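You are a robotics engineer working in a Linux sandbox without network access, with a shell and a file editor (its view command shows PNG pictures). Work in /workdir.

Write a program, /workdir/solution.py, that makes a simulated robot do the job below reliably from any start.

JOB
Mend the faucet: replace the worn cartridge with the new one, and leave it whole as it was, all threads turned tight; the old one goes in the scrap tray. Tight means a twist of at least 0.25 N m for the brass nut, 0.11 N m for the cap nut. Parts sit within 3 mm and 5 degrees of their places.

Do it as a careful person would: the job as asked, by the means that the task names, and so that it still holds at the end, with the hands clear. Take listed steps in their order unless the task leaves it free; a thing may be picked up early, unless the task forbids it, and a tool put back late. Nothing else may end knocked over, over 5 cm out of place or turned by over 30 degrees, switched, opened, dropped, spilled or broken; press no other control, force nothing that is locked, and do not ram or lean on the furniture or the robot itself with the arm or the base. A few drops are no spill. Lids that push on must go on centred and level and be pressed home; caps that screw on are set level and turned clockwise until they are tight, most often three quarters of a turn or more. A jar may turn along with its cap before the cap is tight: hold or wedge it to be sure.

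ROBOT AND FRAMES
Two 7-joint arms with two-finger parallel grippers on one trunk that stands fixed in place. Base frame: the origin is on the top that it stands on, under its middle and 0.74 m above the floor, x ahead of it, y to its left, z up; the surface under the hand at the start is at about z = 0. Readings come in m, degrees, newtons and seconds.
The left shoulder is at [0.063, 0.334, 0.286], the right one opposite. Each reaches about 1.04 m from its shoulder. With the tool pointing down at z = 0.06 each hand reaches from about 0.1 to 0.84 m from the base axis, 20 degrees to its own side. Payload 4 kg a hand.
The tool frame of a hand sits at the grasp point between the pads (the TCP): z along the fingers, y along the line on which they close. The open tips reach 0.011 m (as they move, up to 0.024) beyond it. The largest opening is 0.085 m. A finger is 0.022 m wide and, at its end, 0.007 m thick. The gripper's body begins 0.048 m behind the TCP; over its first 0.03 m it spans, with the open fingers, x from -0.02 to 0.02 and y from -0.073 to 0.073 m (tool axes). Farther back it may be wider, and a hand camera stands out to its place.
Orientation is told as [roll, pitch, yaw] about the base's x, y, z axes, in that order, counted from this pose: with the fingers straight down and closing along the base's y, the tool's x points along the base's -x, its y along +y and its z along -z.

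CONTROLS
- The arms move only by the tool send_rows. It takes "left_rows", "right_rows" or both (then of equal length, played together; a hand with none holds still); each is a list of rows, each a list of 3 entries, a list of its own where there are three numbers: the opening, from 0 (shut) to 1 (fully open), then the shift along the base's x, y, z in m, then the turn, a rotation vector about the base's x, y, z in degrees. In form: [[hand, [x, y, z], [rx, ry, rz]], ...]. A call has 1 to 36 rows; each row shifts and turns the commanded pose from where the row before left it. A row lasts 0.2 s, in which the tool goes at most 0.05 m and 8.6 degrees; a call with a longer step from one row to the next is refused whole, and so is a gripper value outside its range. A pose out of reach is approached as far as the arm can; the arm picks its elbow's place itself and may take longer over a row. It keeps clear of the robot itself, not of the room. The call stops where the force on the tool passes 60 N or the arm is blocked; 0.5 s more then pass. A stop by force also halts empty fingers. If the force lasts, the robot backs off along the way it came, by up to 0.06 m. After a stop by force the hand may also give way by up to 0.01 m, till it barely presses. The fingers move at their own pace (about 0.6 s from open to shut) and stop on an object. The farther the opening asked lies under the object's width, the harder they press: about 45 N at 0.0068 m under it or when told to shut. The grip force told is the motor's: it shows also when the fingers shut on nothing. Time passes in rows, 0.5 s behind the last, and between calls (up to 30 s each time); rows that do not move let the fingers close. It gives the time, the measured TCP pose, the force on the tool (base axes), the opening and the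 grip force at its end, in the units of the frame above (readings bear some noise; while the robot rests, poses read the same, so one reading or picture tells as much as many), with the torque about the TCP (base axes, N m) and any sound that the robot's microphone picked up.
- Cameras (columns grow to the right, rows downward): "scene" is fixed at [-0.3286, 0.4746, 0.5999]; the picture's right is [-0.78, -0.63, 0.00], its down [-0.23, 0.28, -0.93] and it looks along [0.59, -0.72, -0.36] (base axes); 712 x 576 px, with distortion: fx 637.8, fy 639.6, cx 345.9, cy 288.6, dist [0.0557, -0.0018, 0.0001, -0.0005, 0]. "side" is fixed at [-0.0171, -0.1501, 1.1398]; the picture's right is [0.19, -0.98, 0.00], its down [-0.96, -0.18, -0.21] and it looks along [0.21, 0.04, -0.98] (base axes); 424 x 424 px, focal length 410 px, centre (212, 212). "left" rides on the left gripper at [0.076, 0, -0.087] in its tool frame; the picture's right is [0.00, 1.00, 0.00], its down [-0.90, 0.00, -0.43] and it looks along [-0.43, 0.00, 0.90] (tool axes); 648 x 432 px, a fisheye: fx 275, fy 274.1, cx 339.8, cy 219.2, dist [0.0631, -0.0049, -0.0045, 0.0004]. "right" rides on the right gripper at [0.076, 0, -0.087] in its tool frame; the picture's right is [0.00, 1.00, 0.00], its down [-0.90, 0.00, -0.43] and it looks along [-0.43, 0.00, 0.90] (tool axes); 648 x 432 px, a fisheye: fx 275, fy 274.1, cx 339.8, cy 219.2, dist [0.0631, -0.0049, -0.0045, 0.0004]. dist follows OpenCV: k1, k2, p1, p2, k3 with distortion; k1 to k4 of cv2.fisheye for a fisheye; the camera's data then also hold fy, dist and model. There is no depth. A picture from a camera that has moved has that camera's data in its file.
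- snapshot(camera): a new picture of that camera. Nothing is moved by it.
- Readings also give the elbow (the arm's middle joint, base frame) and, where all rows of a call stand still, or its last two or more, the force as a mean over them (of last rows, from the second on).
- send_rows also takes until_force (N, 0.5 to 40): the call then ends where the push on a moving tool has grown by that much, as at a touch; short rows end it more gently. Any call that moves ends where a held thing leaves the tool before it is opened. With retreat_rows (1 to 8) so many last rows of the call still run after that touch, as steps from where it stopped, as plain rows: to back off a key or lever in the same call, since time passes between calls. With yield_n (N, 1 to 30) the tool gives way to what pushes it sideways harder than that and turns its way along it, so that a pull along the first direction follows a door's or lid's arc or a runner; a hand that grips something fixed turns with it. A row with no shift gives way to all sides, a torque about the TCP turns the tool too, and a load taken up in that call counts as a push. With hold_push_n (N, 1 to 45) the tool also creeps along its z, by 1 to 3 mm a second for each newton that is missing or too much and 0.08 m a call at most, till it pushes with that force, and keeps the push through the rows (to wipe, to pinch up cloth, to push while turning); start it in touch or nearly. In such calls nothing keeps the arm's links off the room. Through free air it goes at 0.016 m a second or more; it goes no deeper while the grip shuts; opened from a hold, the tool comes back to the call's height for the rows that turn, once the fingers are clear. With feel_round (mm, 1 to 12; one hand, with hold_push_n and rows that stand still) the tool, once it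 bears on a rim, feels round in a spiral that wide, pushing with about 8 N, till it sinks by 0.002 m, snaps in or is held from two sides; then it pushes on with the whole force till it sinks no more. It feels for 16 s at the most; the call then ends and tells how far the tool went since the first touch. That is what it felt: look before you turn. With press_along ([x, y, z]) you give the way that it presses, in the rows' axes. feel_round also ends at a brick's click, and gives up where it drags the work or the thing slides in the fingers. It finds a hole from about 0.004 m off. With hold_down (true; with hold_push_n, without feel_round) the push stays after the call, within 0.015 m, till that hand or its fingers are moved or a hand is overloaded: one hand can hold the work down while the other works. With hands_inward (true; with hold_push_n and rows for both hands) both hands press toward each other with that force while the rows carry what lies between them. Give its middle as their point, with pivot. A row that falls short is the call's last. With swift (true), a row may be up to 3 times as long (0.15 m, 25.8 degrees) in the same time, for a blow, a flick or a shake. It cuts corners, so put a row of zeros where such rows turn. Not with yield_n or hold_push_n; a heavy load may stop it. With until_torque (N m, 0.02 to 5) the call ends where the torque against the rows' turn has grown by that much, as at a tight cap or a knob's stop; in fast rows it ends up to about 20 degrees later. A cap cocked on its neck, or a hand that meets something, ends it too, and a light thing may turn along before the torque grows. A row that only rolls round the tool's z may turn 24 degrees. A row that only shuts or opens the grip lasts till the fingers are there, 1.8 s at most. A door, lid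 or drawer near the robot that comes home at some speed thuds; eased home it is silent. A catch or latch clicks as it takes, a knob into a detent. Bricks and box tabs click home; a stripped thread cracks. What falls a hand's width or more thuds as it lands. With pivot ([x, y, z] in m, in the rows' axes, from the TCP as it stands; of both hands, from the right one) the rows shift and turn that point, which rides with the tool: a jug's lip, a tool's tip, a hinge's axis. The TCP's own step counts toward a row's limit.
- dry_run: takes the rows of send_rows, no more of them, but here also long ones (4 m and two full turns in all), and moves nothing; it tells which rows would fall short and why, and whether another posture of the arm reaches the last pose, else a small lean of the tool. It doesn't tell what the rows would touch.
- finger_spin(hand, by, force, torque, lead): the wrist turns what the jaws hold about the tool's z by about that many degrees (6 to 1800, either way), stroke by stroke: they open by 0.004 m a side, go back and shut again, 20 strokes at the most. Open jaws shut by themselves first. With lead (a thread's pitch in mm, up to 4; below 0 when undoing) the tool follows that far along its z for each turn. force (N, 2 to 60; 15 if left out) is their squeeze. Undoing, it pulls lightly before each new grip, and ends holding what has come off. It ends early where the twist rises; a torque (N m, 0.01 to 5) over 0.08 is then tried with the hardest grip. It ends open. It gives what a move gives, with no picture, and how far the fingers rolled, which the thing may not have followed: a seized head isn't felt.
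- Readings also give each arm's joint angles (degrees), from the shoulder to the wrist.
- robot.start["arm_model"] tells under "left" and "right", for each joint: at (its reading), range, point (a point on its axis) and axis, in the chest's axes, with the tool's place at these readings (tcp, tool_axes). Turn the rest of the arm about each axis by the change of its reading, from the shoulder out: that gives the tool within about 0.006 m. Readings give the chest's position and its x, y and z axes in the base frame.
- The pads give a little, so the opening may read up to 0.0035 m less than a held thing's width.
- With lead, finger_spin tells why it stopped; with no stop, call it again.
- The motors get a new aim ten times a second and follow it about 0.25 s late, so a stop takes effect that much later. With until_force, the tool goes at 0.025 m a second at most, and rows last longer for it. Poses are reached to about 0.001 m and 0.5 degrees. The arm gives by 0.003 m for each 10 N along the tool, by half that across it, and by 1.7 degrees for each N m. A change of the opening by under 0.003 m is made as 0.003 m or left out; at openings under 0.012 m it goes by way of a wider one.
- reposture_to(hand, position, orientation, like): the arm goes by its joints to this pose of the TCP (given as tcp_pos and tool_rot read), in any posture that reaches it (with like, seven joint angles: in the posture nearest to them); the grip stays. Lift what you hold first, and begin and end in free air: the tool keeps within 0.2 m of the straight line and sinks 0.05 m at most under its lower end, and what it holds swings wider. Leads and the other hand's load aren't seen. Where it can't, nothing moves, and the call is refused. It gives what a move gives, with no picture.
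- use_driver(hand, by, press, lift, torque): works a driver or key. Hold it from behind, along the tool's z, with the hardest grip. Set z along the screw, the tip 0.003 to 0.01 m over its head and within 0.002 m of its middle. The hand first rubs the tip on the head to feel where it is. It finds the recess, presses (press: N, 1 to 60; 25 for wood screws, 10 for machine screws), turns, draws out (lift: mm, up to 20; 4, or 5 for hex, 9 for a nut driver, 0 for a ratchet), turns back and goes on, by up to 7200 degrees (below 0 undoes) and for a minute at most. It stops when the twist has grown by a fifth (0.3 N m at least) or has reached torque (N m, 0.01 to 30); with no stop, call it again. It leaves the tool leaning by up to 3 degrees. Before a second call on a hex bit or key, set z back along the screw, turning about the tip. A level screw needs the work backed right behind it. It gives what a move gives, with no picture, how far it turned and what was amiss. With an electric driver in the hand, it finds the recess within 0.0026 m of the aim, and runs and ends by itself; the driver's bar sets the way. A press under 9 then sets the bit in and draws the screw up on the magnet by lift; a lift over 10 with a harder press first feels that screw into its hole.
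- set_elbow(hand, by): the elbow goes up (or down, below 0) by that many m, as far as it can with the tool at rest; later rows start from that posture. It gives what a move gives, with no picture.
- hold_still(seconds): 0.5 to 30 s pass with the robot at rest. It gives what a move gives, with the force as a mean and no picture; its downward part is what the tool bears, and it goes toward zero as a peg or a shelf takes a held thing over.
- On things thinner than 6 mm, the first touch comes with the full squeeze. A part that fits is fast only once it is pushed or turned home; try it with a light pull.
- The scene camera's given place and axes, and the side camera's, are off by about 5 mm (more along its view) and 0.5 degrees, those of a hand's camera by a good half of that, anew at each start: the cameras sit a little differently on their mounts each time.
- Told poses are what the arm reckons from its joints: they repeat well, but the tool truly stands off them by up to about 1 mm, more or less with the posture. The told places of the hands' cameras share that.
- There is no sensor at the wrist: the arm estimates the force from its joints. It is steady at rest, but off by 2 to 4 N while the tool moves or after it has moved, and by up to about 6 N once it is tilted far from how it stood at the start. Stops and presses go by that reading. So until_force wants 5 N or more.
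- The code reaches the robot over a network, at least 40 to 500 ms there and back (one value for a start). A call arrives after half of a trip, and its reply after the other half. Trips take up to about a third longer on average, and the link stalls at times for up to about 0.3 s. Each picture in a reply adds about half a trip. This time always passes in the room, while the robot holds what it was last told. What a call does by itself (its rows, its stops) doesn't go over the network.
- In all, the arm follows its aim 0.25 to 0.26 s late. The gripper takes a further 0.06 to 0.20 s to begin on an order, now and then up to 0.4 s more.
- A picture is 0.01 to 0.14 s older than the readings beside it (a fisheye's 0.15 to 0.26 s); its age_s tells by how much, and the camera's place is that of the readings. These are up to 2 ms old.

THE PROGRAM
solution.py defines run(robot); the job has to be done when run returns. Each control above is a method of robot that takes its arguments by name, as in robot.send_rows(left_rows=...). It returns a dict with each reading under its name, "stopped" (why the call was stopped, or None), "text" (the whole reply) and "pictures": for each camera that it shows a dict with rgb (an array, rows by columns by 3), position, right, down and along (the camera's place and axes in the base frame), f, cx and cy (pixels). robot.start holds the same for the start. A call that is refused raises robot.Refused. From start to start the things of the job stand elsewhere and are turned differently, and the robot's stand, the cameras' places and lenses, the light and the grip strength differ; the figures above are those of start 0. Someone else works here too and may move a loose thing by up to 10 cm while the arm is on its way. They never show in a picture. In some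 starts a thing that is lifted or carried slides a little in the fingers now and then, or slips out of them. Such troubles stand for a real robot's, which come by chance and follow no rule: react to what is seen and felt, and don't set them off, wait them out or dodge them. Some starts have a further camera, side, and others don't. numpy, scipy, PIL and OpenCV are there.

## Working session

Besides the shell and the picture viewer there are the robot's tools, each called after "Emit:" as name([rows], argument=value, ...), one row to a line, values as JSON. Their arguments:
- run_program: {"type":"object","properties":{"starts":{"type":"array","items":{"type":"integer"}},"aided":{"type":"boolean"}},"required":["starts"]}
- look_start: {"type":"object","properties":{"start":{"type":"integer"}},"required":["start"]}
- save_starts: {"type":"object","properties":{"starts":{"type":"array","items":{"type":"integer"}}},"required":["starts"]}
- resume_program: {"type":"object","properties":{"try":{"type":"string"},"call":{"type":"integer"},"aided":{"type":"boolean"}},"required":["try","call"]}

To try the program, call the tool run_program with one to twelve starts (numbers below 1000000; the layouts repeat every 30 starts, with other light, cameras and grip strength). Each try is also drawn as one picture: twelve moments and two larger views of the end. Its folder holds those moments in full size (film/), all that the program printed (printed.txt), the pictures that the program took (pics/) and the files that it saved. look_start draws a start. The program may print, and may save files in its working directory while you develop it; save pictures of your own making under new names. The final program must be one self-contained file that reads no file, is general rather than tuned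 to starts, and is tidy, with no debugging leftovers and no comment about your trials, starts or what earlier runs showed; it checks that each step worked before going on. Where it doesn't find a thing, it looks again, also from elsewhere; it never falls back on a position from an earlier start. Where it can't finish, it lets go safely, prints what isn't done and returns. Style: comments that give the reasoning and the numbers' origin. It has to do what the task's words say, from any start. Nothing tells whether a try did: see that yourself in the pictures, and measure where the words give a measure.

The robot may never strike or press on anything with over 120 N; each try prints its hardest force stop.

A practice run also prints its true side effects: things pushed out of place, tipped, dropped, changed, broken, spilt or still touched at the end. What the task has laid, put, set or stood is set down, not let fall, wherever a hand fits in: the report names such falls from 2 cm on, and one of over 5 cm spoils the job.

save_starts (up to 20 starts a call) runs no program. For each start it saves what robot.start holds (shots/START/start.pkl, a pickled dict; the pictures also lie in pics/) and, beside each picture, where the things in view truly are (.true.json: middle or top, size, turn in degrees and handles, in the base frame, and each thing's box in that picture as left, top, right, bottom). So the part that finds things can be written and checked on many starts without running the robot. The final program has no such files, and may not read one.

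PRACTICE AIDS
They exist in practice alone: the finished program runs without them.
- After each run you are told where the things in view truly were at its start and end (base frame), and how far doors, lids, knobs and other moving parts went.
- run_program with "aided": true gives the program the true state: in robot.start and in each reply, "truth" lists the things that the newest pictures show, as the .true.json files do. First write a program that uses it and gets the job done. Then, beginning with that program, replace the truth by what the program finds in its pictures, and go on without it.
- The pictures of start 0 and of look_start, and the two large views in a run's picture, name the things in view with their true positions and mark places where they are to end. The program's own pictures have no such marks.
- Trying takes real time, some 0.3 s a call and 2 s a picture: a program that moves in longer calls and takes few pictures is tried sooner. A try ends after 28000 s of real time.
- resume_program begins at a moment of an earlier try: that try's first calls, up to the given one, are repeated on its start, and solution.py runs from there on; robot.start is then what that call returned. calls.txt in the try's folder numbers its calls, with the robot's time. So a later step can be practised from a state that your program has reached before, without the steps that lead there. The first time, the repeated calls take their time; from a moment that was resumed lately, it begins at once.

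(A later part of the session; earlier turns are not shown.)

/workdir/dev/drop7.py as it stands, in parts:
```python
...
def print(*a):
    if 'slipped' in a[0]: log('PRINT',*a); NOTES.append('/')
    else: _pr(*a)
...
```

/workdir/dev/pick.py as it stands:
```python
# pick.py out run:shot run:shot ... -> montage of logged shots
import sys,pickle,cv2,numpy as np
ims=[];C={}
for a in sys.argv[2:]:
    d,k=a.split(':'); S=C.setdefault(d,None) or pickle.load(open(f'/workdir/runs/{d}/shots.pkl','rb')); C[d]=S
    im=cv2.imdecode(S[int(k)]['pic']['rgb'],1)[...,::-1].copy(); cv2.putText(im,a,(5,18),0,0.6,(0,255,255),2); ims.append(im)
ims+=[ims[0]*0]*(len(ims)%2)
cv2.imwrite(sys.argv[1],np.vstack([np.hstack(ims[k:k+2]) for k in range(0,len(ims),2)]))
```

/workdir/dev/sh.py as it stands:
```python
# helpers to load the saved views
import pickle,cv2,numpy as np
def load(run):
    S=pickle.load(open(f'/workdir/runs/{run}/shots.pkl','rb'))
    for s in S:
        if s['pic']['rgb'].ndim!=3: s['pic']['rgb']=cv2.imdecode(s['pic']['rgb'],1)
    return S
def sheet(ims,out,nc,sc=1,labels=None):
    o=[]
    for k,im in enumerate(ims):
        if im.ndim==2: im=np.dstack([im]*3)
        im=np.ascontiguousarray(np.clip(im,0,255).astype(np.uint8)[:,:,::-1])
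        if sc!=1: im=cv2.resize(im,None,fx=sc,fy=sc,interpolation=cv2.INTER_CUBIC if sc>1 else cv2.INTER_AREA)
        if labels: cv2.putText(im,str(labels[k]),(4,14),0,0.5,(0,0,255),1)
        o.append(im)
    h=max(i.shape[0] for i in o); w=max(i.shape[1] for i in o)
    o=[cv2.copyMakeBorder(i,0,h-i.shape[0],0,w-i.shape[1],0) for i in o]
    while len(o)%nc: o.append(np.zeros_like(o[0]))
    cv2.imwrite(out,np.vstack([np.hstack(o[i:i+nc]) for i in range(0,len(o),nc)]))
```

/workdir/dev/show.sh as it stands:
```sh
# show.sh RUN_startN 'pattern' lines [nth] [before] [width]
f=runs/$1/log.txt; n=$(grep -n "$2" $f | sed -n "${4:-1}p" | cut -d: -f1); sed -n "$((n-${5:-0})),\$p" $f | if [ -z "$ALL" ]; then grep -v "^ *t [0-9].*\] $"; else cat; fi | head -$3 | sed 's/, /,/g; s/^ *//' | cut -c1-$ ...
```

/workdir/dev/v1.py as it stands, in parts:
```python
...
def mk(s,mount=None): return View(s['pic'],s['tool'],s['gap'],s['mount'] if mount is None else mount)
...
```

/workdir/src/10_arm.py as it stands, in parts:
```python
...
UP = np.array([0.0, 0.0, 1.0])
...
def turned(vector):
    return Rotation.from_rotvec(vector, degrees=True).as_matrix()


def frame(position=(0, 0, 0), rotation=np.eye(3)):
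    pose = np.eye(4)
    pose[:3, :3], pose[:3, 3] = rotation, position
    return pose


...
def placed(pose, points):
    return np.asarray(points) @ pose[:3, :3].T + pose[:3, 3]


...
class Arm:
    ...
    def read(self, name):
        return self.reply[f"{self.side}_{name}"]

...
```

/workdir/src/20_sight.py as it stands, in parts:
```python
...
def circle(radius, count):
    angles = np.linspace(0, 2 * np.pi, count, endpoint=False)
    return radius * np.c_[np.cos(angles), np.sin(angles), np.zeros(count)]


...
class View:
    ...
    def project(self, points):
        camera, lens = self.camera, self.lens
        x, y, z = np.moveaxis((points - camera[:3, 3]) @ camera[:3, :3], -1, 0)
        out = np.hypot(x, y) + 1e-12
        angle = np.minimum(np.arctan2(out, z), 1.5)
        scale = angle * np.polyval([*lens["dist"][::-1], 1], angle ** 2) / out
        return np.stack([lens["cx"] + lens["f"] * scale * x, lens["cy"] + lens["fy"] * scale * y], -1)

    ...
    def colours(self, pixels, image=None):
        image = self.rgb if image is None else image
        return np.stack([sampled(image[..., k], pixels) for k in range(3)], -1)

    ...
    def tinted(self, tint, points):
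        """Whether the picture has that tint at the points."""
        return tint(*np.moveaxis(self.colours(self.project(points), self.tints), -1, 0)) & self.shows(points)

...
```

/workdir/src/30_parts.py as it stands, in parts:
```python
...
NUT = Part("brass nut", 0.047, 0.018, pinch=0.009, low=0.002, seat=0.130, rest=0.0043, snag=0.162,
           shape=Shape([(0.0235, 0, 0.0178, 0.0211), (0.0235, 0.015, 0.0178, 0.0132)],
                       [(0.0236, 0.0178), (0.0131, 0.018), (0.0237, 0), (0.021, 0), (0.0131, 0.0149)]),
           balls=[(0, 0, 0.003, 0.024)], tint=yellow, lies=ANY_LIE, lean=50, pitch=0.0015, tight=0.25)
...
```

Emit:
run_program(starts=[0,1,3,4,5,8,9,10,11,121], aided=true)

```text
start 0: the program ran to its end; ended at 1084 s after 476 calls; force stops 0; side effects: none; picture: runs/030_start0/film.png
truly, at the start (base frame, m): new cartridge middle [0.089, -0.229, 0.05], turned 107.0 degrees; trim dome middle [0.275, -0.2, 0.145], turned -90.0 degrees; faucet lever middle [0.275, -0.162, 0.176], turned -90.0 degrees; cap nut middle [0.275, -0.2, 0.197], turned -90.0 degrees; scrap top [0.376, -0.348, 0.004], turned -123.0 degrees; leaflet middle [0.554, -0.003, 0.133], turned -79.0 degrees; scrap tray middle [0.376, -0.348, 0.016], turned -123.0 degrees
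truly, at the end (base frame, m): new cartridge middle [0.275, -0.2, 0.148], turned 62.0 degrees; trim dome middle [0.275, -0.2, 0.145], turned -107.0 degrees; faucet lever middle [0.275, -0.162, 0.176], turned -90.0 degrees; cap nut middle [0.275, -0.2, 0.197], turned -27.0 degrees; worn cartridge middle [0.365, -0.285, 0.054], turned -124.0 degrees; scrap top [0.37, -0.333, 0.004], turned -123.0 degrees; scrap tray middle [0.37, -0.333, 0.016], turned -123.0 degrees; leaflet middle [0.554, -0.003, 0.133], turned -79.0 degrees
t=1084 wall=3434 [dom d0 z173] | / | >0(0)z138 | [wor d0 z186] | / | >0(0)z120 | [bra d0 z209] | / | >0(0)z149 | [lev d203 z245] | / | >180(180)z13 | lever: the fingers came down on something | D | >180(180)z13 | lever: the fingers came down on something | D | >180(180)z13 | T180 | T0

start 1: the program ran to its end; ended at 818 s after 382 calls; force stops 0; side effects: none; picture: runs/030_start1/film.png
truly, at the start (base frame, m): new cartridge middle [0.226, 0.006, 0.05], turned 70.0 degrees; trim dome middle [0.275, 0.15, 0.145], turned -90.0 degrees; faucet lever middle [0.275, 0.188, 0.176], turned -90.0 degrees; cap nut middle [0.275, 0.15, 0.197], turned -90.0 degrees; scrap top [0.052, 0.163, 0.004], turned -121.0 degrees; leaflet middle [0.562, 0.374, 0.133], turned -91.0 degrees; supply hose carton middle [0.65, -0.12, 0.038], turned -85.0 degrees
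truly, at the end (base frame, m): new cartridge middle [0.275, 0.15, 0.148], turned -27.0 degrees; trim dome middle [0.275, 0.15, 0.145], turned -90.0 degrees; faucet lever middle [0.276, 0.187, 0.176], turned -91.0 degrees; cap nut middle [0.275, 0.15, 0.197], turned -29.0 degrees; worn cartridge middle [0.046, 0.165, 0.054], turned 14.0 degrees; scrap top [0.052, 0.163, 0.004], turned -121.0 degrees; scrap tray middle [0.052, 0.163, 0.016], turned -121.0 degrees; leaflet middle [0.562, 0.374, 0.133], turned -91.0 degrees
t=818 wall=2584 [wor d8 z189] | / | >0(0)z120 | [new d114 z245] | / | >90(90)z17 | T90 | T0 | [bra d432 z79] | / | >0(0)z9

start 3: the program ran to its end; ended at 588 s after 218 calls; force stops 0; side effects: mf worn was dropped, not set down; mf cartridge was dropped, not set down; mf nut was dropped, not set down; picture: runs/030_start3/film.png
truly, at the start (base frame, m): new cartridge middle [0.166, -0.375, 0.05], turned 156.0 degrees; trim dome middle [0.225, -0.15, 0.145], turned -90.0 degrees; faucet lever middle [0.225, -0.112, 0.176], turned -90.0 degrees; cap nut middle [0.225, -0.15, 0.197], turned -90.0 degrees; scrap top [0.402, -0.3, 0.004], turned -86.0 degrees; leaflet middle [0.533, 0.112, 0.133], turned -101.0 degrees; supply hose carton middle [0.6, -0.42, 0.038], turned -85.0 degrees; scrap tray middle [0.402, -0.3, 0.016], turned -86.0 degrees
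truly, at the end (base frame, m): 
t=587 wall=1683 [dom d280 z245] | / | >180(180)z23 | [bra d92 z245] | / | >180(0)z9 | [wor d109 z245] | / | >90(0)z17 | T0 | [new d228 z188] | / | >90(90)z17 | new cartridge: forced | new cartridge: the hand can't get at it | FAILED new cartridge

start 4: the program ran to its end; ended at 1499 s after 688 calls; force stops 0; side effects: none; picture: runs/030_start4/film.png
truly, at the start (base frame, m): new cartridge middle [0.225, -0.363, 0.05], turned 159.0 degrees; trim dome middle [0.175, -0.2, 0.145], turned -90.0 degrees; faucet lever middle [0.175, -0.162, 0.176], turned -90.0 degrees; cap nut middle [0.175, -0.2, 0.197], turned -90.0 degrees; scrap top [0.341, -0.416, 0.004], turned -116.0 degrees; leaflet middle [0.44, -0.025, 0.133], turned -105.0 degrees; supply hose carton middle [0.55, -0.47, 0.038], turned -85.0 degrees; scrap tray middle [0.341, -0.416, 0.016], turned -116.0 degrees
truly, at the end (base frame, m): 
t=1474 wall=4510 [wor d267 z142] | / | >90(90)z17 | worn cartridge: the fingers came down on something | D | >90(90)z17 | worn cartridge: the fingers came down on something | D | >90(90)z17 | T0 | [bra d299 z360] | / | >180(0)z9 | brass nut: forced | D | >180(0)z9 | brass nut: the right arm was stopped: stopped in row 6 (right hand): the arm was blocked (forearm on something | T90 | T0 | [dom d51 z360] | / | >180(180)z23 | T180 | CRASH RuntimeError('wall guard')

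start 5: the program ran to its end; ended at 674 s after 295 calls; force stops 0; side effects: none; picture: runs/030_start5/film.png
truly, at the start (base frame, m): new cartridge middle [0.283, -0.001, 0.05], turned 162.0 degrees; trim dome middle [0.325, 0.1, 0.145], turned -90.0 degrees; faucet lever middle [0.325, 0.138, 0.176], turned -90.0 degrees; cap nut middle [0.325, 0.1, 0.197], turned -90.0 degrees; scrap top [0.326, -0.153, 0.004], turned -79.0 degrees; leaflet middle [0.628, 0.248, 0.133], turned -85.0 degrees; scrap tray middle [0.326, -0.153, 0.016], turned -79.0 degrees
truly, at the end (base frame, m): new cartridge middle [0.325, 0.1, 0.148], turned 161.0 degrees; trim dome middle [0.325, 0.1, 0.145], turned -105.0 degrees; faucet lever middle [0.326, 0.137, 0.176], turned -92.0 degrees; cap nut middle [0.325, 0.1, 0.197], turned -22.0 degrees; worn cartridge middle [0.326, -0.149, 0.054], turned -106.0 degrees; scrap top [0.326, -0.153, 0.004], turned -79.0 degrees; scrap tray middle [0.326, -0.153, 0.016], turned -79.0 degrees; leaflet middle [0.628, 0.248, 0.133], turned -85.0 degrees
t=674 wall=2231 [cap d0 z229] | / | >0(0)z197 | [lev d375 z65] | / | >11(11)z17

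start 8: the program ran to its end; ended at 860 s after 358 calls; force stops 0; side effects: none; picture: runs/030_start8/film.png
truly, at the start (base frame, m): new cartridge middle [0.404, -0.218, 0.05], turned 168.0 degrees; trim dome middle [0.275, -0.25, 0.145], turned -90.0 degrees; faucet lever middle [0.275, -0.212, 0.176], turned -90.0 degrees; cap nut middle [0.275, -0.25, 0.197], turned -90.0 degrees; scrap top [0.296, -0.548, 0.004], turned -65.0 degrees; leaflet middle [0.546, 0.057, 0.133], turned -92.0 degrees; scrap tray middle [0.296, -0.548, 0.016], turned -65.0 degrees
truly, at the end (base frame, m): new cartridge middle [0.275, -0.25, 0.148], turned 167.0 degrees; trim dome middle [0.275, -0.25, 0.145], turned -93.0 degrees; faucet lever middle [0.276, -0.213, 0.176], turned -91.0 degrees; cap nut middle [0.275, -0.25, 0.197], turned -30.0 degrees; worn cartridge middle [0.298, -0.54, 0.054], turned -3.0 degrees; scrap top [0.296, -0.548, 0.004], turned -65.0 degrees; scrap tray middle [0.296, -0.548, 0.016], turned -65.0 degrees; leaflet middle [0.546, 0.057, 0.133], turned -92.0 degrees
t=860 wall=2790 [wor d141 z245] | / | >90(90)z17 | worn cartridge: the hand can't stand it up as it lies | D | >90(90)z17 | T0

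start 9: the program ran to its end; ended at 1560 s after 817 calls; force stops 0; side effects: none; picture: runs/030_start9/film.png
truly, at the start (base frame, m): new cartridge middle [0.261, -0.366, 0.05], turned 79.0 degrees; trim dome middle [0.275, -0.25, 0.145], turned -90.0 degrees; faucet lever middle [0.275, -0.212, 0.176], turned -90.0 degrees; cap nut middle [0.275, -0.25, 0.197], turned -90.0 degrees; scrap top [0.316, -0.524, 0.004], turned -87.0 degrees; leaflet middle [0.544, -0.034, 0.133], turned -86.0 degrees; scrap tray middle [0.316, -0.524, 0.016], turned -87.0 degrees
truly, at the end (base frame, m): new cartridge middle [0.304, -0.241, 0.159], turned 106.0 degrees; brass nut middle [0.45, -0.48, 0.009], turned -76.0 degrees; trim dome middle [0.367, 0.136, 0.016], turned -45.0 degrees; faucet lever middle [0.214, 0.077, 0.013], turned -45.0 degrees; cap nut middle [0.42, -0.39, 0.008], turned -58.0 degrees; worn cartridge middle [0.314, -0.516, 0.054], turned 139.0 degrees; scrap top [0.313, -0.524, 0.004], turned -87.0 degrees; leaflet middle [0.544, -0.034, 0.133], turned -86.0 degrees
t=1557 wall=4505 / | >0(0)z120 | [wor d234 z245] | / | >90(76)z21 | worn cartridge: forced | D | >90(77)z21 | worn cartridge: the right arm was stopped: the pose is out of reach | T90 | T0 | / | >90(90)z17 | T90 | T0 | [new d3 z221] | / | >0(34)z120 | new cartridge: the fingers came down on something | >0(88)z120 | new cartridge: the fingers came down on something | >0(88)z120 | new cartridge: the fingers came down on something | CRASH RuntimeError('wall guard')

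start 10: the program ran to its end; ended at 1604 s after 700 calls; force stops 0; side effects: mf cartridge on the floor; mf worn was dropped, not set down; picture: runs/030_start10/film.png
truly, at the start (base frame, m): new cartridge middle [0.052, -0.16, 0.05], turned 26.0 degrees; trim dome middle [0.225, -0.2, 0.145], turned -90.0 degrees; faucet lever middle [0.225, -0.162, 0.176], turned -90.0 degrees; cap nut middle [0.225, -0.2, 0.197], turned -90.0 degrees; scrap top [0.265, -0.392, 0.004], turned -36.0 degrees; leaflet middle [0.472, 0.064, 0.133], turned -72.0 degrees; scrap tray middle [0.265, -0.392, 0.016], turned -36.0 degrees
truly, at the end (base frame, m): 
t=1588 wall=4527 [cap d184 z219] | / | >180(1)z9 | [wor d149 z245] | / | worn cartridge: it seems to lean on something | worn cartridge: the hand can't get at it | FAILED worn cartridge | [new d5 z245] | / | >0(0)z120 | new cartridge: the fingers shut to 11 mm, not on it | >0(0)z120 | new cartridge: the fingers shut to 11 mm, not on it | CRASH RuntimeError('wall guard')

start 11: the program ran to its end; ended at 685 s after 316 calls; force stops 0; side effects: none; picture: runs/030_start11/film.png
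truly, at the start (base frame, m): new cartridge middle [0.413, -0.01, 0.05], turned -175.0 degrees; trim dome middle [0.325, 0.0, 0.145], turned -90.0 degrees; faucet lever middle [0.325, 0.038, 0.176], turned -90.0 degrees; cap nut middle [0.325, 0.0, 0.197], turned -90.0 degrees; scrap top [0.211, -0.197, 0.004], turned -108.0 degrees
truly, at the end (base frame, m): 
t=685 wall=2040 [wor d2 z178] | / | >0(0)z120 | / | >0(0)z120 | / | >0(0)z9 | [bra d298 z245] | / | >180(0)z9 | brass nut: the fingers came down on something | D | brass nut: it is nowhere to be seen | FAILED brass nut

start 121: the program ran to its end; ended at 735 s after 327 calls; force stops 0; side effects: none; picture: runs/030_start121/film.png
truly, at the start (base frame, m): new cartridge middle [0.226, 0.006, 0.05], turned 70.0 degrees; trim dome middle [0.275, 0.15, 0.145], turned -90.0 degrees; faucet lever middle [0.275, 0.188, 0.176], turned -90.0 degrees; cap nut middle [0.275, 0.15, 0.197], turned -90.0 degrees; scrap top [0.052, 0.163, 0.004], turned -121.0 degrees; leaflet middle [0.562, 0.374, 0.133], turned -91.0 degrees; supply hose carton middle [0.65, -0.12, 0.038], turned -85.0 degrees
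truly, at the end (base frame, m): new cartridge middle [0.275, 0.15, 0.148], turned 68.0 degrees; trim dome middle [0.275, 0.15, 0.145], turned -48.0 degrees; faucet lever middle [0.275, 0.187, 0.176], turned -89.0 degrees; cap nut middle [0.275, 0.15, 0.197], turned -30.0 degrees; worn cartridge middle [0.08, 0.179, 0.054], turned 0.0 degrees; scrap top [0.052, 0.163, 0.004], turned -121.0 degrees; scrap tray middle [0.052, 0.163, 0.016], turned -121.0 degrees; leaflet middle [0.562, 0.374, 0.133], turned -91.0 degrees
t=735 wall=2361 [dom d267 z245] | / | >0(0)z9 | [bra d0 z174] | / | >0(0)z147 | [wor d8 z189] | / | >0(0)z121 | [bra d328 z134] | / | >0(0)z9
```

```bash
cd /workdir; sh dev/show.sh 030_start11 'DROP brass' 60 1 0 190
```

```text
DROP brass nut [468.1,-261.4,245.0]
PRINT brass nut: it slipped out of the fingers
LET_GO
SEARCH brass nut
SHOT 33
missed ['brass nut'] (0.1s)
newest brass nut 0.00 [-100.0,-880.0,15.0] TRUE [0.453,-0.431] yaw -91.0 tilt 0 z [0.222,0.241] (0.2s)
SHOT 34
missed [] (0.1s)
newest brass nut 0.00 [-100.0,-880.0,15.0] TRUE [0.453,-0.431] yaw -91.0 tilt 0 z [0.222,0.241] (0.2s)
SHOT 35
missed ['brass nut'] (0.1s)
newest brass nut 0.39 [590.0,-320.0,15.0] TRUE [0.453,-0.431] yaw -91.0 tilt 0 z [0.222,0.241] (0.2s)
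EXAMINE brass nut
SHOT 36
SHOT 37
find_loose brass nut [608.6,-320.1,18.0] yaw -180.0 tilt 180.0 share 0.82 TRUE [0.453,-0.431] yaw -91.0 tilt 0 z [0.222,0.241] views 2 lies 3 pts 482 (0.8s)
FIT brass nut
TAKE brass nut
TURN_OVER brass nut
plan_turn brass nut cost 0.439 tilts 66 -64 end [416.8,260.0,27.5] yaw 5.2 tilt 50.0 (26.3s)
CLOSE_ON brass nut
t 486.7 [608.2,-345.2,88.6] e [6.3,0.2,67.9] [9.6,67.2,-96.4] F [-3.3,-2.5,7.5] Tz -0.09 op 0.068 g 0.6 j [-42,66,-18,83,-52,68,145] r3: TOUCH
t 487.9 [608.7,-345.4,88.4] e [6.8,-0.0,67.7] [10.6,67.3,-95.4] F [-2.9,-1.7,5.7] Tz -0.08 op 0.068 g 0.0 j [-42,66,-18,83,-52,68,146] r3: TOUCH
PRINT brass nut: the fingers came down on something
LET_GO
DRAW_OUT brass nut [608.6,-320.1,18.0] yaw -180.0 tilt 180.0 TRUE [0.453,-0.431] yaw -91.0 tilt 0 z [0.222,0.241]
way_out [-40.0,0.0,0.0] (0.0s)
t 506.9 [608.9,-320.5,56.7] e [0.3,-0.4,24.5] [-0.1,0.1,90.2] F [-1.7,-1.4,3.4] Tz 0.12 op 0.014 g 0.0 j [16,49,26,84,-25,52,-72] r19: TOUCH
t 508.0 [609.4,-321.1,56.8] e [0.8,-1.0,24.6] [-0.4,0.1,90.3] F [0.2,-0.7,1.6] Tz 0.05 op 0.0144 g 0.0 j [16,49,26,84,-25,52,-72] r3: TOUCH
DRAG
SHOT 38
DRAWN TRUE [0.453,-0.431] yaw -91.0 tilt 0 z [0.222,0.241]
SEARCH brass nut
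SHOT 39
missed [] (0.2s)
newest brass nut 0.00 [-100.0,-880.0,15.0] TRUE [0.453,-0.431] yaw -91.0 tilt 0 z [0.222,0.241] (0.3s)
SHOT 40
missed [] (0.1s)
newest brass nut 0.00 [-100.0,-880.0,15.0] TRUE [0.453,-0.431] yaw -91.0 tilt 0 z [0.222,0.241] (0.3s)
SHOT 41
missed [] (0.1s)
newest brass nut 0.00 [-100.0,-880.0,15.0] TRUE [0.453,-0.431] yaw -91.0 tilt 0 z [0.222,0.241] (0.2s)
SHOT 42
missed [] (0.1s)
newest brass nut 0.41 [590.0,-320.0,15.0] TRUE [0.453,-0.431] yaw -91.0 tilt 0 z [0.222,0.241] (0.2s)
EXAMINE brass nut
SHOT 43
SHOT 44
find_loose brass nut [587.3,-329.2,23.7] yaw 36.2 tilt 90.0 share 0.19 TRUE [0.453,-0.431] yaw -91.0 tilt 0 z [0.222,0.241] views 2 lies 3 pts 482 (0.6s)
newest brass nut 0.00 [-100.0,-880.0,15.0] TRUE [0.453,-0.431] yaw -91.0 tilt 0 z [0.222,0.241] (0.2s)
SHOT 45
missed [] (0.1s)
newest brass nut 0.00 [-100.0,-880.0,15.0] TRUE [0.453,-0.431] yaw -91.0 tilt 0 z [0.222,0.241] (0.2s)
SHOT 46
missed ['lever','worn cartridge'] (0.1s)
newest lever 0.98 [435.0,-215.0,15.0] TRUE [0.465,-0.213] yaw -135.0 tilt 0 z [0.0,0.026] (0.2s)
EXAMINE lever
SHOT 47
SHOT 48
```

```bash
cd /workdir && sh dev/show.sh 030_start3 'DROP new' 22 1 0 190; echo ------; sh dev/show.sh 030_start10 'BEST_GUESS' 8 1 0 190; sh dev/show.sh 030_start10 'DROP worn' 14 1 0 190; echo -----; sh dev/show.sh 030_start4 'forearm on' 14 1 10 260
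```

```text
DROP new cartridge [173.6,-372.5,188.1]
PRINT new cartridge: it slipped out of the fingers
LET_GO
SEARCH new cartridge
SHOT 32
missed ['new cartridge'] (0.2s)
newest new cartridge 0.96 [210.0,-330.0,15.0] TRUE [0.23,-0.313] yaw 135.0 tilt 90 z [-0.007,0.042] (0.3s)
EXAMINE new cartridge
SHOT 33
SHOT 34
find_loose new cartridge [195.4,-347.8,17.2] yaw -134.6 tilt 90.0 share 0.69 TRUE [0.23,-0.313] yaw 135.0 tilt 90 z [-0.007,0.042] views 2 lies 2 pts 1521 (1.4s)
FIT new cartridge
TAKE new cartridge
PRINT new cartridge: forced
LET_GO
DRAW_OUT new cartridge [195.4,-347.8,17.2] yaw -134.6 tilt 90.0 TRUE [0.23,-0.313] yaw 135.0 tilt 90 z [-0.007,0.042]
way_out [28.3,-28.3,0.0] (0.0s)
PRINT new cartridge: the hand can't get at it
FAILED new cartridge TRUE [0.23,-0.313] yaw 135.0 tilt 90 z [-0.007,0.042]
LET_GO
LET_GO
END cap nut TRUE [0.26,0.15] yaw -11.0 tilt 0 z [0.0,0.015]
------
BEST_GUESS worn cartridge
PRINT worn cartridge: it seems to lean on something
LET_GO
DRAW_OUT worn cartridge [247.0,-395.0,21.2] yaw 0.0 tilt 90.0 TRUE [0.225,-0.2] yaw -90.0 tilt 0 z [0.098,0.198]
way_out [37.0,15.3,0.0] (0.0s)
PRINT worn cartridge: the hand can't get at it
FAILED worn cartridge TRUE [0.225,-0.2] yaw -90.0 tilt 0 z [0.098,0.198]
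LET_GO
DROP worn cartridge [274.4,-340.2,245.1]
PRINT worn cartridge: it slipped out of the fingers
LET_GO
SEARCH worn cartridge
SHOT 19
missed [] (0.1s)
newest worn cartridge 1.00 [225.0,-395.0,19.0] TRUE [0.225,-0.2] yaw -90.0 tilt 0 z [0.098,0.198] (0.2s)
EXAMINE worn cartridge
SHOT 20
SHOT 21
find_loose worn cartridge [250.3,-376.4,21.2] yaw 40.8 tilt 90.0 share 0.32 TRUE [0.225,-0.2] yaw -90.0 tilt 0 z [0.098,0.198] views 2 lies 2 pts 1521 (3.0s)
newest worn cartridge 0.59 [185.0,-425.0,15.0] TRUE [0.225,-0.2] yaw -90.0 tilt 0 z [0.098,0.198] (0.1s)
EXAMINE worn cartridge
SHOT 22
-----
CLOSE_ON brass nut
t 1096.3 [307.3,227.8,150.2] e [2.8,3.4,76.8] [2.9,59.5,-42.1] F [-2.2,0.1,-0.3] Tz -0.22 op 0.0461 g 35.1 j [40,55,1,80,-65,72,134] r6: the arm was blocked (forearm on something outside)
PRINT brass nut: the right arm was stopped: stopped in row 6 (right hand): the arm was blocked (forearm on something outside); the commanded pose is now the measured one
LET_GO
CARRY
SHOT 94
find_in_hand brass nut d [0.5,-0.0,1.8] [-0.0,0.3,-0.0] share 0.56 [330.4,-650.3,234.5] yaw -0.3 tilt 179.5 TRUE [0.33,-0.65] yaw 31.0 tilt 179 z [0.217,0.236] (0.3s)
PUT_DOWN
t 1113.4 [333.3,-640.3,26.9] e [0.6,-0.2,5.1] [0.1,-30.1,-105.0] F [0.5,1.5,0.8] Tz -0.2 op 0.0461 g 34.9 j [0,47,39,126,14,7,88] r13: TOUCH
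SHOT 95
find_loose brass nut [331.2,-649.2,18.0] yaw -180.0 tilt 180.0 share 0.68 TRUE [0.331,-0.65] yaw 31.0 tilt 180 z [0.0,0.018] views 1 lies 1 pts 529 (0.2s)
FIT brass nut
TAKE brass nut
TURN_OVER brass nut
```

```bash
cd /workdir && python dev/pick.py tmp/a.png 030_start11:36 030_start11:43 030_start10:20 030_start10:21 030_start3:33 030_start9:$(grep -n "DROP new" -A12 runs/030_start9/log.txt | grep -o "SHOT [0-9]*" | head -1 | cut -d' ' -f2); sh dev/show.sh 030_start9 'DROP new' 12 1 0 190;  sh dev/show.sh 030_start4 'forearm on' 16 1 16 260 | head -8; ALL=1 sh dev/show.sh 030_start11 'plan_turn brass' 16 1 0 200
```

```text
DROP new cartridge [277.2,-249.8,220.8]
PRINT new cartridge: it slipped out of the fingers
LET_GO
SEARCH new cartridge
SHOT 88
find_on_faucet new cartridge [275.8,-249.6,98.0] yaw 89.9 tilt 0.0 share 0.18 TRUE [0.298,-0.248] yaw 111.0 tilt 34 z [0.125,0.233] (0.1s)
SHOT 89
missed ['new cartridge'] (0.1s)
newest new cartridge 0.00 [-100.0,-880.0,15.0] TRUE [0.298,-0.248] yaw 111.0 tilt 34 z [0.125,0.233] (0.2s)
SHOT 90
missed ['new cartridge'] (0.2s)
newest new cartridge 0.00 [-100.0,-880.0,15.0] TRUE [0.298,-0.248] yaw 111.0 tilt 34 z [0.125,0.233] (0.2s)
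TAKE brass nut
TURN_OVER brass nut
plan_turn brass nut cost 0.617 tilts -30 60 end [298.9,230.0,23.7] yaw 45.0 tilt 90.0 (19.1s)
CLOSE_ON brass nut
t 1096.3 [307.3,227.8,150.2] e [2.8,3.4,76.8] [2.9,59.5,-42.1] F [-2.2,0.1,-0.3] Tz -0.22 op 0.0461 g 35.1 j [40,55,1,80,-65,72,134] r6: the arm was blocked (forearm on something outside)
PRINT brass nut: the right arm was stopped: stopped in row 6 (right hand): the arm was blocked (forearm on something outside); the commanded pose is now the measured one
LET_GO
CARRY
plan_turn brass nut cost 0.439 tilts 66 -64 end [416.8,260.0,27.5] yaw 5.2 tilt 50.0 (26.3s)
t 479.3 [564.3,-336.0,359.6] e [-0.0,-0.5,-0.4] [0.3,0.1,-148.8] F [-0.2,-0.8,0.3] Tz -0.01 op 0.0672 g 0.2 j [0,27,2,62,-1,91,33] 
t 482.1 [602.1,-345.1,359.8] e [0.2,0.3,-0.2] [0.9,66.0,-104.2] F [-0.8,-1.9,1.8] Tz 0.13 op 0.0672 g 0.0 j [-42,40,-19,75,-52,86,114] 
t 483.5 [602.2,-345.0,244.8] e [0.3,0.4,-0.2] [-0.4,66.0,-105.3] F [-0.4,-1.1,2.1] Tz 0.18 op 0.0672 g 0.0 j [-41,49,-17,82,-52,79,127] 
t 485.5 [606.9,-344.4,88.2] e [5.0,1.0,17.5] [6.6,67.0,-99.0] F [-1.8,-2.9,31.7] Tz -0.1 op 0.0688 g 4.4 j [-41,66,-17,83,-52,69,144] 
CLOSE_ON brass nut
t 486.7 [608.2,-345.2,88.6] e [6.3,0.2,67.9] [9.6,67.2,-96.4] F [-3.3,-2.5,7.5] Tz -0.09 op 0.068 g 0.6 j [-42,66,-18,83,-52,68,145] r3: TOUCH
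t 487.9 [608.7,-345.4,88.4] e [6.8,-0.0,67.7] [10.6,67.3,-95.4] F [-2.9,-1.7,5.7] Tz -0.08 op 0.068 g 0.0 j [-42,66,-18,83,-52,68,146] r3: TOUCH
PRINT brass nut: the fingers came down on something
LET_GO
t 489.5 [608.5,-345.5,88.2] e [6.6,-0.1,-0.2] [11.0,67.4,-95.1] F [-1.4,-2.5,2.8] Tz 0.0 op 0.0848 g 0.0 j [-42,66,-18,83,-52,68,146] 
t 491.9 [607.3,-344.5,244.9] e [5.4,0.9,-0.1] [8.2,67.4,-97.7] F [-2.2,-1.9,2.0] Tz 0.04 op 0.0848 g 0.0 j [-43,50,-19,83,-53,77,131] 
DRAW_OUT brass nut [608.6,-320.1,18.0] yaw -180.0 tilt 180.0 TRUE [0.453,-0.431] yaw -91.0 tilt 0 z [0.222,0.241]
way_out [-40.0,0.0,0.0] (0.0s)
t 493.5 [607.7,-344.1,359.8] e [0.7,1.0,-0.2] [8.6,67.2,-96.9] F [-0.9,-0.8,2.1] Tz 0.12 op 0.0144 g 0.1 j [-43,41,-21,76,-53,85,118] 
t 499.6 [609.8,-320.2,359.5] e [1.2,-0.1,-0.5] [0.2,0.1,90.1] F [0.7,-0.6,1.1] Tz 0.01 op 0.0144 g 0.1 j [14,36,31,50,-17,98,-81] 
```

View /workdir/tmp/a.png

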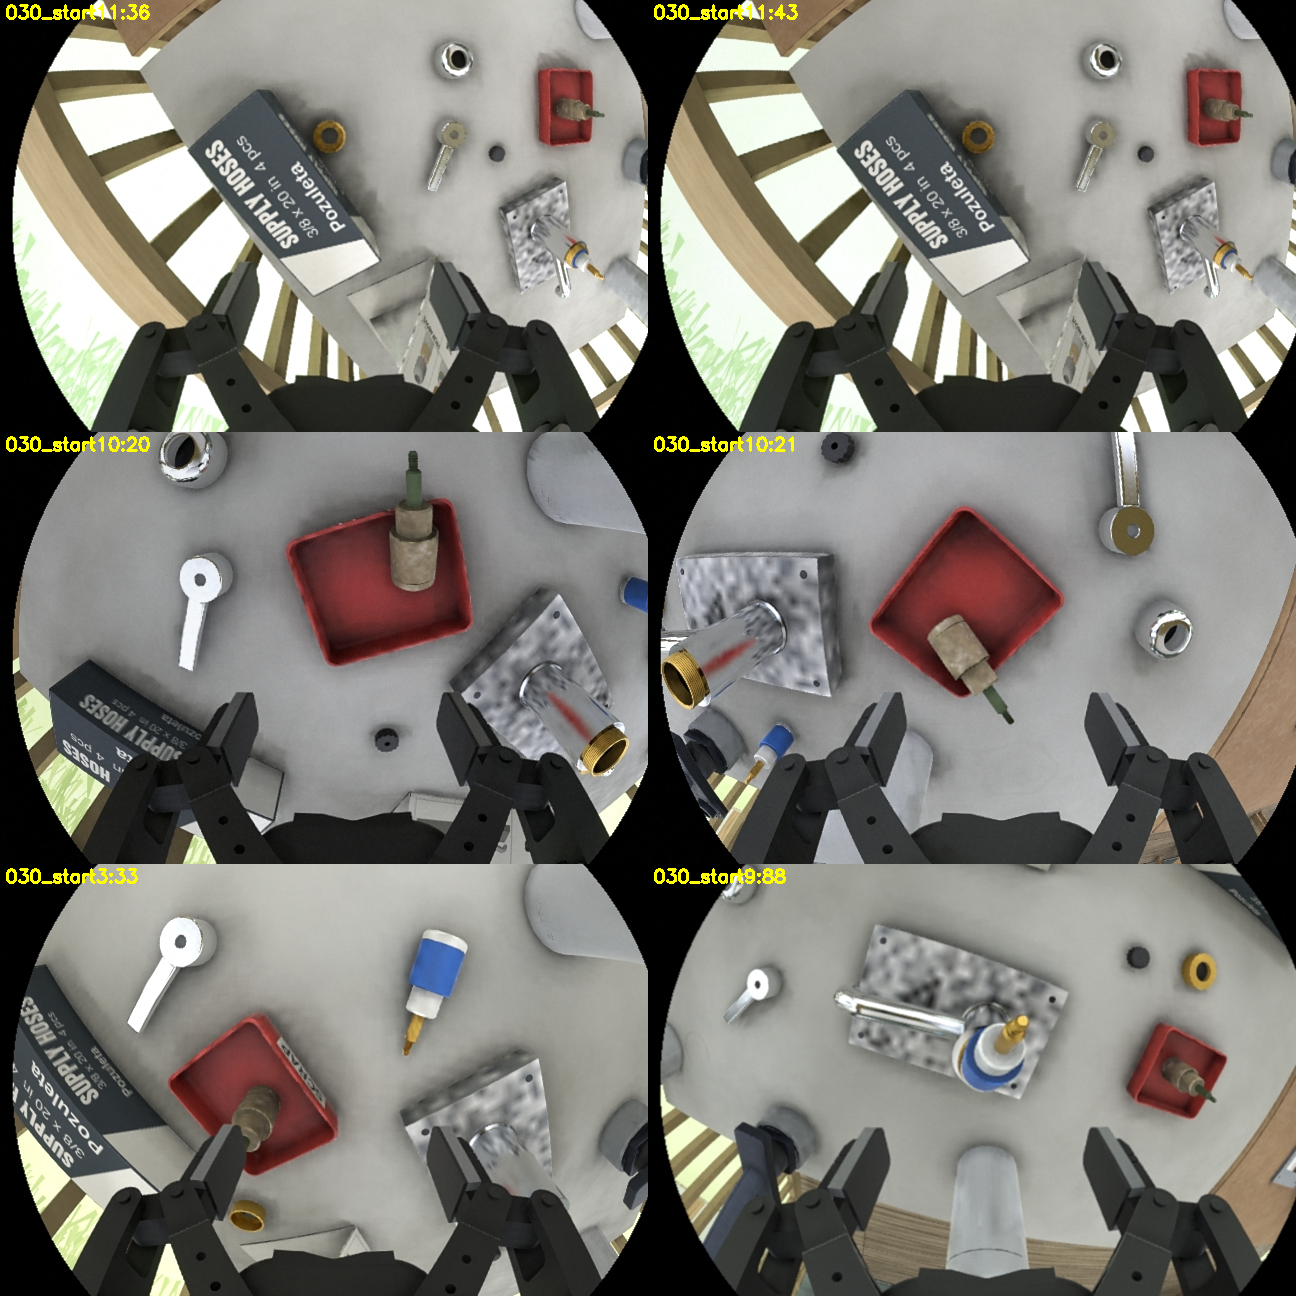

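```bash
cd /workdir && cat > dev/t_y.py <<'EOF'
exec(open('/workdir/dev/v1.py').read())
for d,ks,xy in (('030_start11',(35,36,37,43,44),(0.6086,-0.3201)),('029_start9',(16,20,21,22),(0.438,0.14))):
  S=load(d)
  for k in ks:
    v=mk(S[k]); body=np.array([*xy,0.015])+circle(0.8*NUT.radius,8)
    c=v.colours(v.project(body),v.tints)
    print(d,k,'red',c[:,0].round(2),'g-b',(c[:,1]-c[:,2]).round(2),'r-g',(c[:,0]-c[:,1]).round(2).max(),v.tinted(yellow,body).mean())
S=load('029_start4')
for k in (19,109,152):
    v=mk(S[k]); xy={19:(0.4734,-0.5787),109:(0.4189,-0.6296),152:(0.4047,-0.6672)}[k]
    body=placed(frame([*xy,0.0172],turned(57*UP)@turned([0,-90,0])),0.022*UP)+circle(0.014,8); c=v.colours(v.project(body),v.tints)
    print('worn',k,'red',c[:,0].round(2),'g-b',(c[:,1]-c[:,2]).round(2))
EOF
python dev/t_y.py; grep -n "yellow\|colourless" src/*.py | cut -c1-140
```

```text
030_start11 35 red [-0.9  -0.9  -0.62 -0.36 -0.25 -0.48 -0.55 -0.55] g-b [0.78 0.65 0.6  0.47 0.52 0.67 0.79 0.84] r-g 0.32 0.125
030_start11 36 red [-0.61 -0.67 -0.59 -0.36 -0.25 -0.35 -0.38 -0.57] g-b [0.77 0.83 0.77 0.71 0.71 0.69 0.71 0.86] r-g 0.27 0.125
030_start11 37 red [-0.64 -0.66 -0.47 -0.46 -0.5  -0.56 -0.53 -0.54] g-b [0.83 0.86 0.75 0.76 0.86 0.89 0.84 0.77] r-g 0.28 0.0
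030_start11 43 red [-0.62 -0.62 -0.55 -0.37 -0.32 -0.3  -0.4  -0.5 ] g-b [0.79 0.73 0.78 0.74 0.74 0.64 0.71 0.89] r-g 0.28 0.0
030_start11 44 red [-0.65 -0.66 -0.55 -0.47 -0.59 -0.44 -0.63 -0.56] g-b [0.83 0.88 0.83 0.76 0.86 0.82 0.96 0.82] r-g 0.28 0.0
029_start9 16 red [-0.59 -0.34 -0.46 -0.63 -0.41 -0.42 -0.46 -0.51] g-b [0.65 0.67 0.68 1.16 0.56 1.01 0.73 0.68] r-g 0.41 0.0
029_start9 20 red [-0.68 -0.43 -0.72 -0.56 -0.48 -0.38 -0.42 -0.72] g-b [0.28 0.71 0.93 0.83 0.52 0.63 0.65 0.22] r-g 0.32 0.0
029_start9 21 red [-0.49 -0.38 -0.2  -0.66 -0.44 -0.5  -0.42 -0.52] g-b [0.32 0.65 0.62 1.1  0.36 0.93 0.64 0.66] r-g 0.41 0.125
029_start9 22 red [-0.59 -0.34 -0.22 -0.65 -0.5  -0.47 -0.51 -0.56] g-b [0.55 0.62 0.5  1.02 0.51 0.93 0.97 0.71] r-g 0.41 0.125
worn 19 red [-0.58 -0.26 -0.1  -0.28 -0.12 -0.14 -0.29 -0.42] g-b [0.15 0.12 0.13 0.14 0.15 0.17 0.18 0.15]
worn 109 red [-0.05 -0.09 -0.12 -0.25 -0.12 -0.13 -0.1  -0.1 ] g-b [0.15 0.16 0.16 0.17 0.17 0.16 0.16 0.16]
worn 152 red [-0.02 -0.07 -0.05 -0.19 -0.08 -0.1  -0.13 -0.07] g-b [0.1  0.15 0.11 0.17 0.15 0.18 0.19 0.15]
src/30_parts.py:17:def yellow(red, green, blue):
src/30_parts.py:33:def colourless(red, green, blue):
src/30_parts.py:34:    return drab(red, green, blue) & ~yellow(red, green, blue)
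src/30_parts.py:112:             tint=colourless, lies=LEVER_LIES, lean=60, press_gap=0.018)
src/30_parts.py:116:            balls=[(0, 0, 0.008, 0.028)], tint=colourless, lies=ANY_LIE, lean=45, press_gap=0.028)
src/30_parts.py:120:           balls=[(0, 0, 0.003, 0.024)], tint=yellow, lies=ANY_LIE, lean=50, pitch=0.0015, tight=0.25)
```

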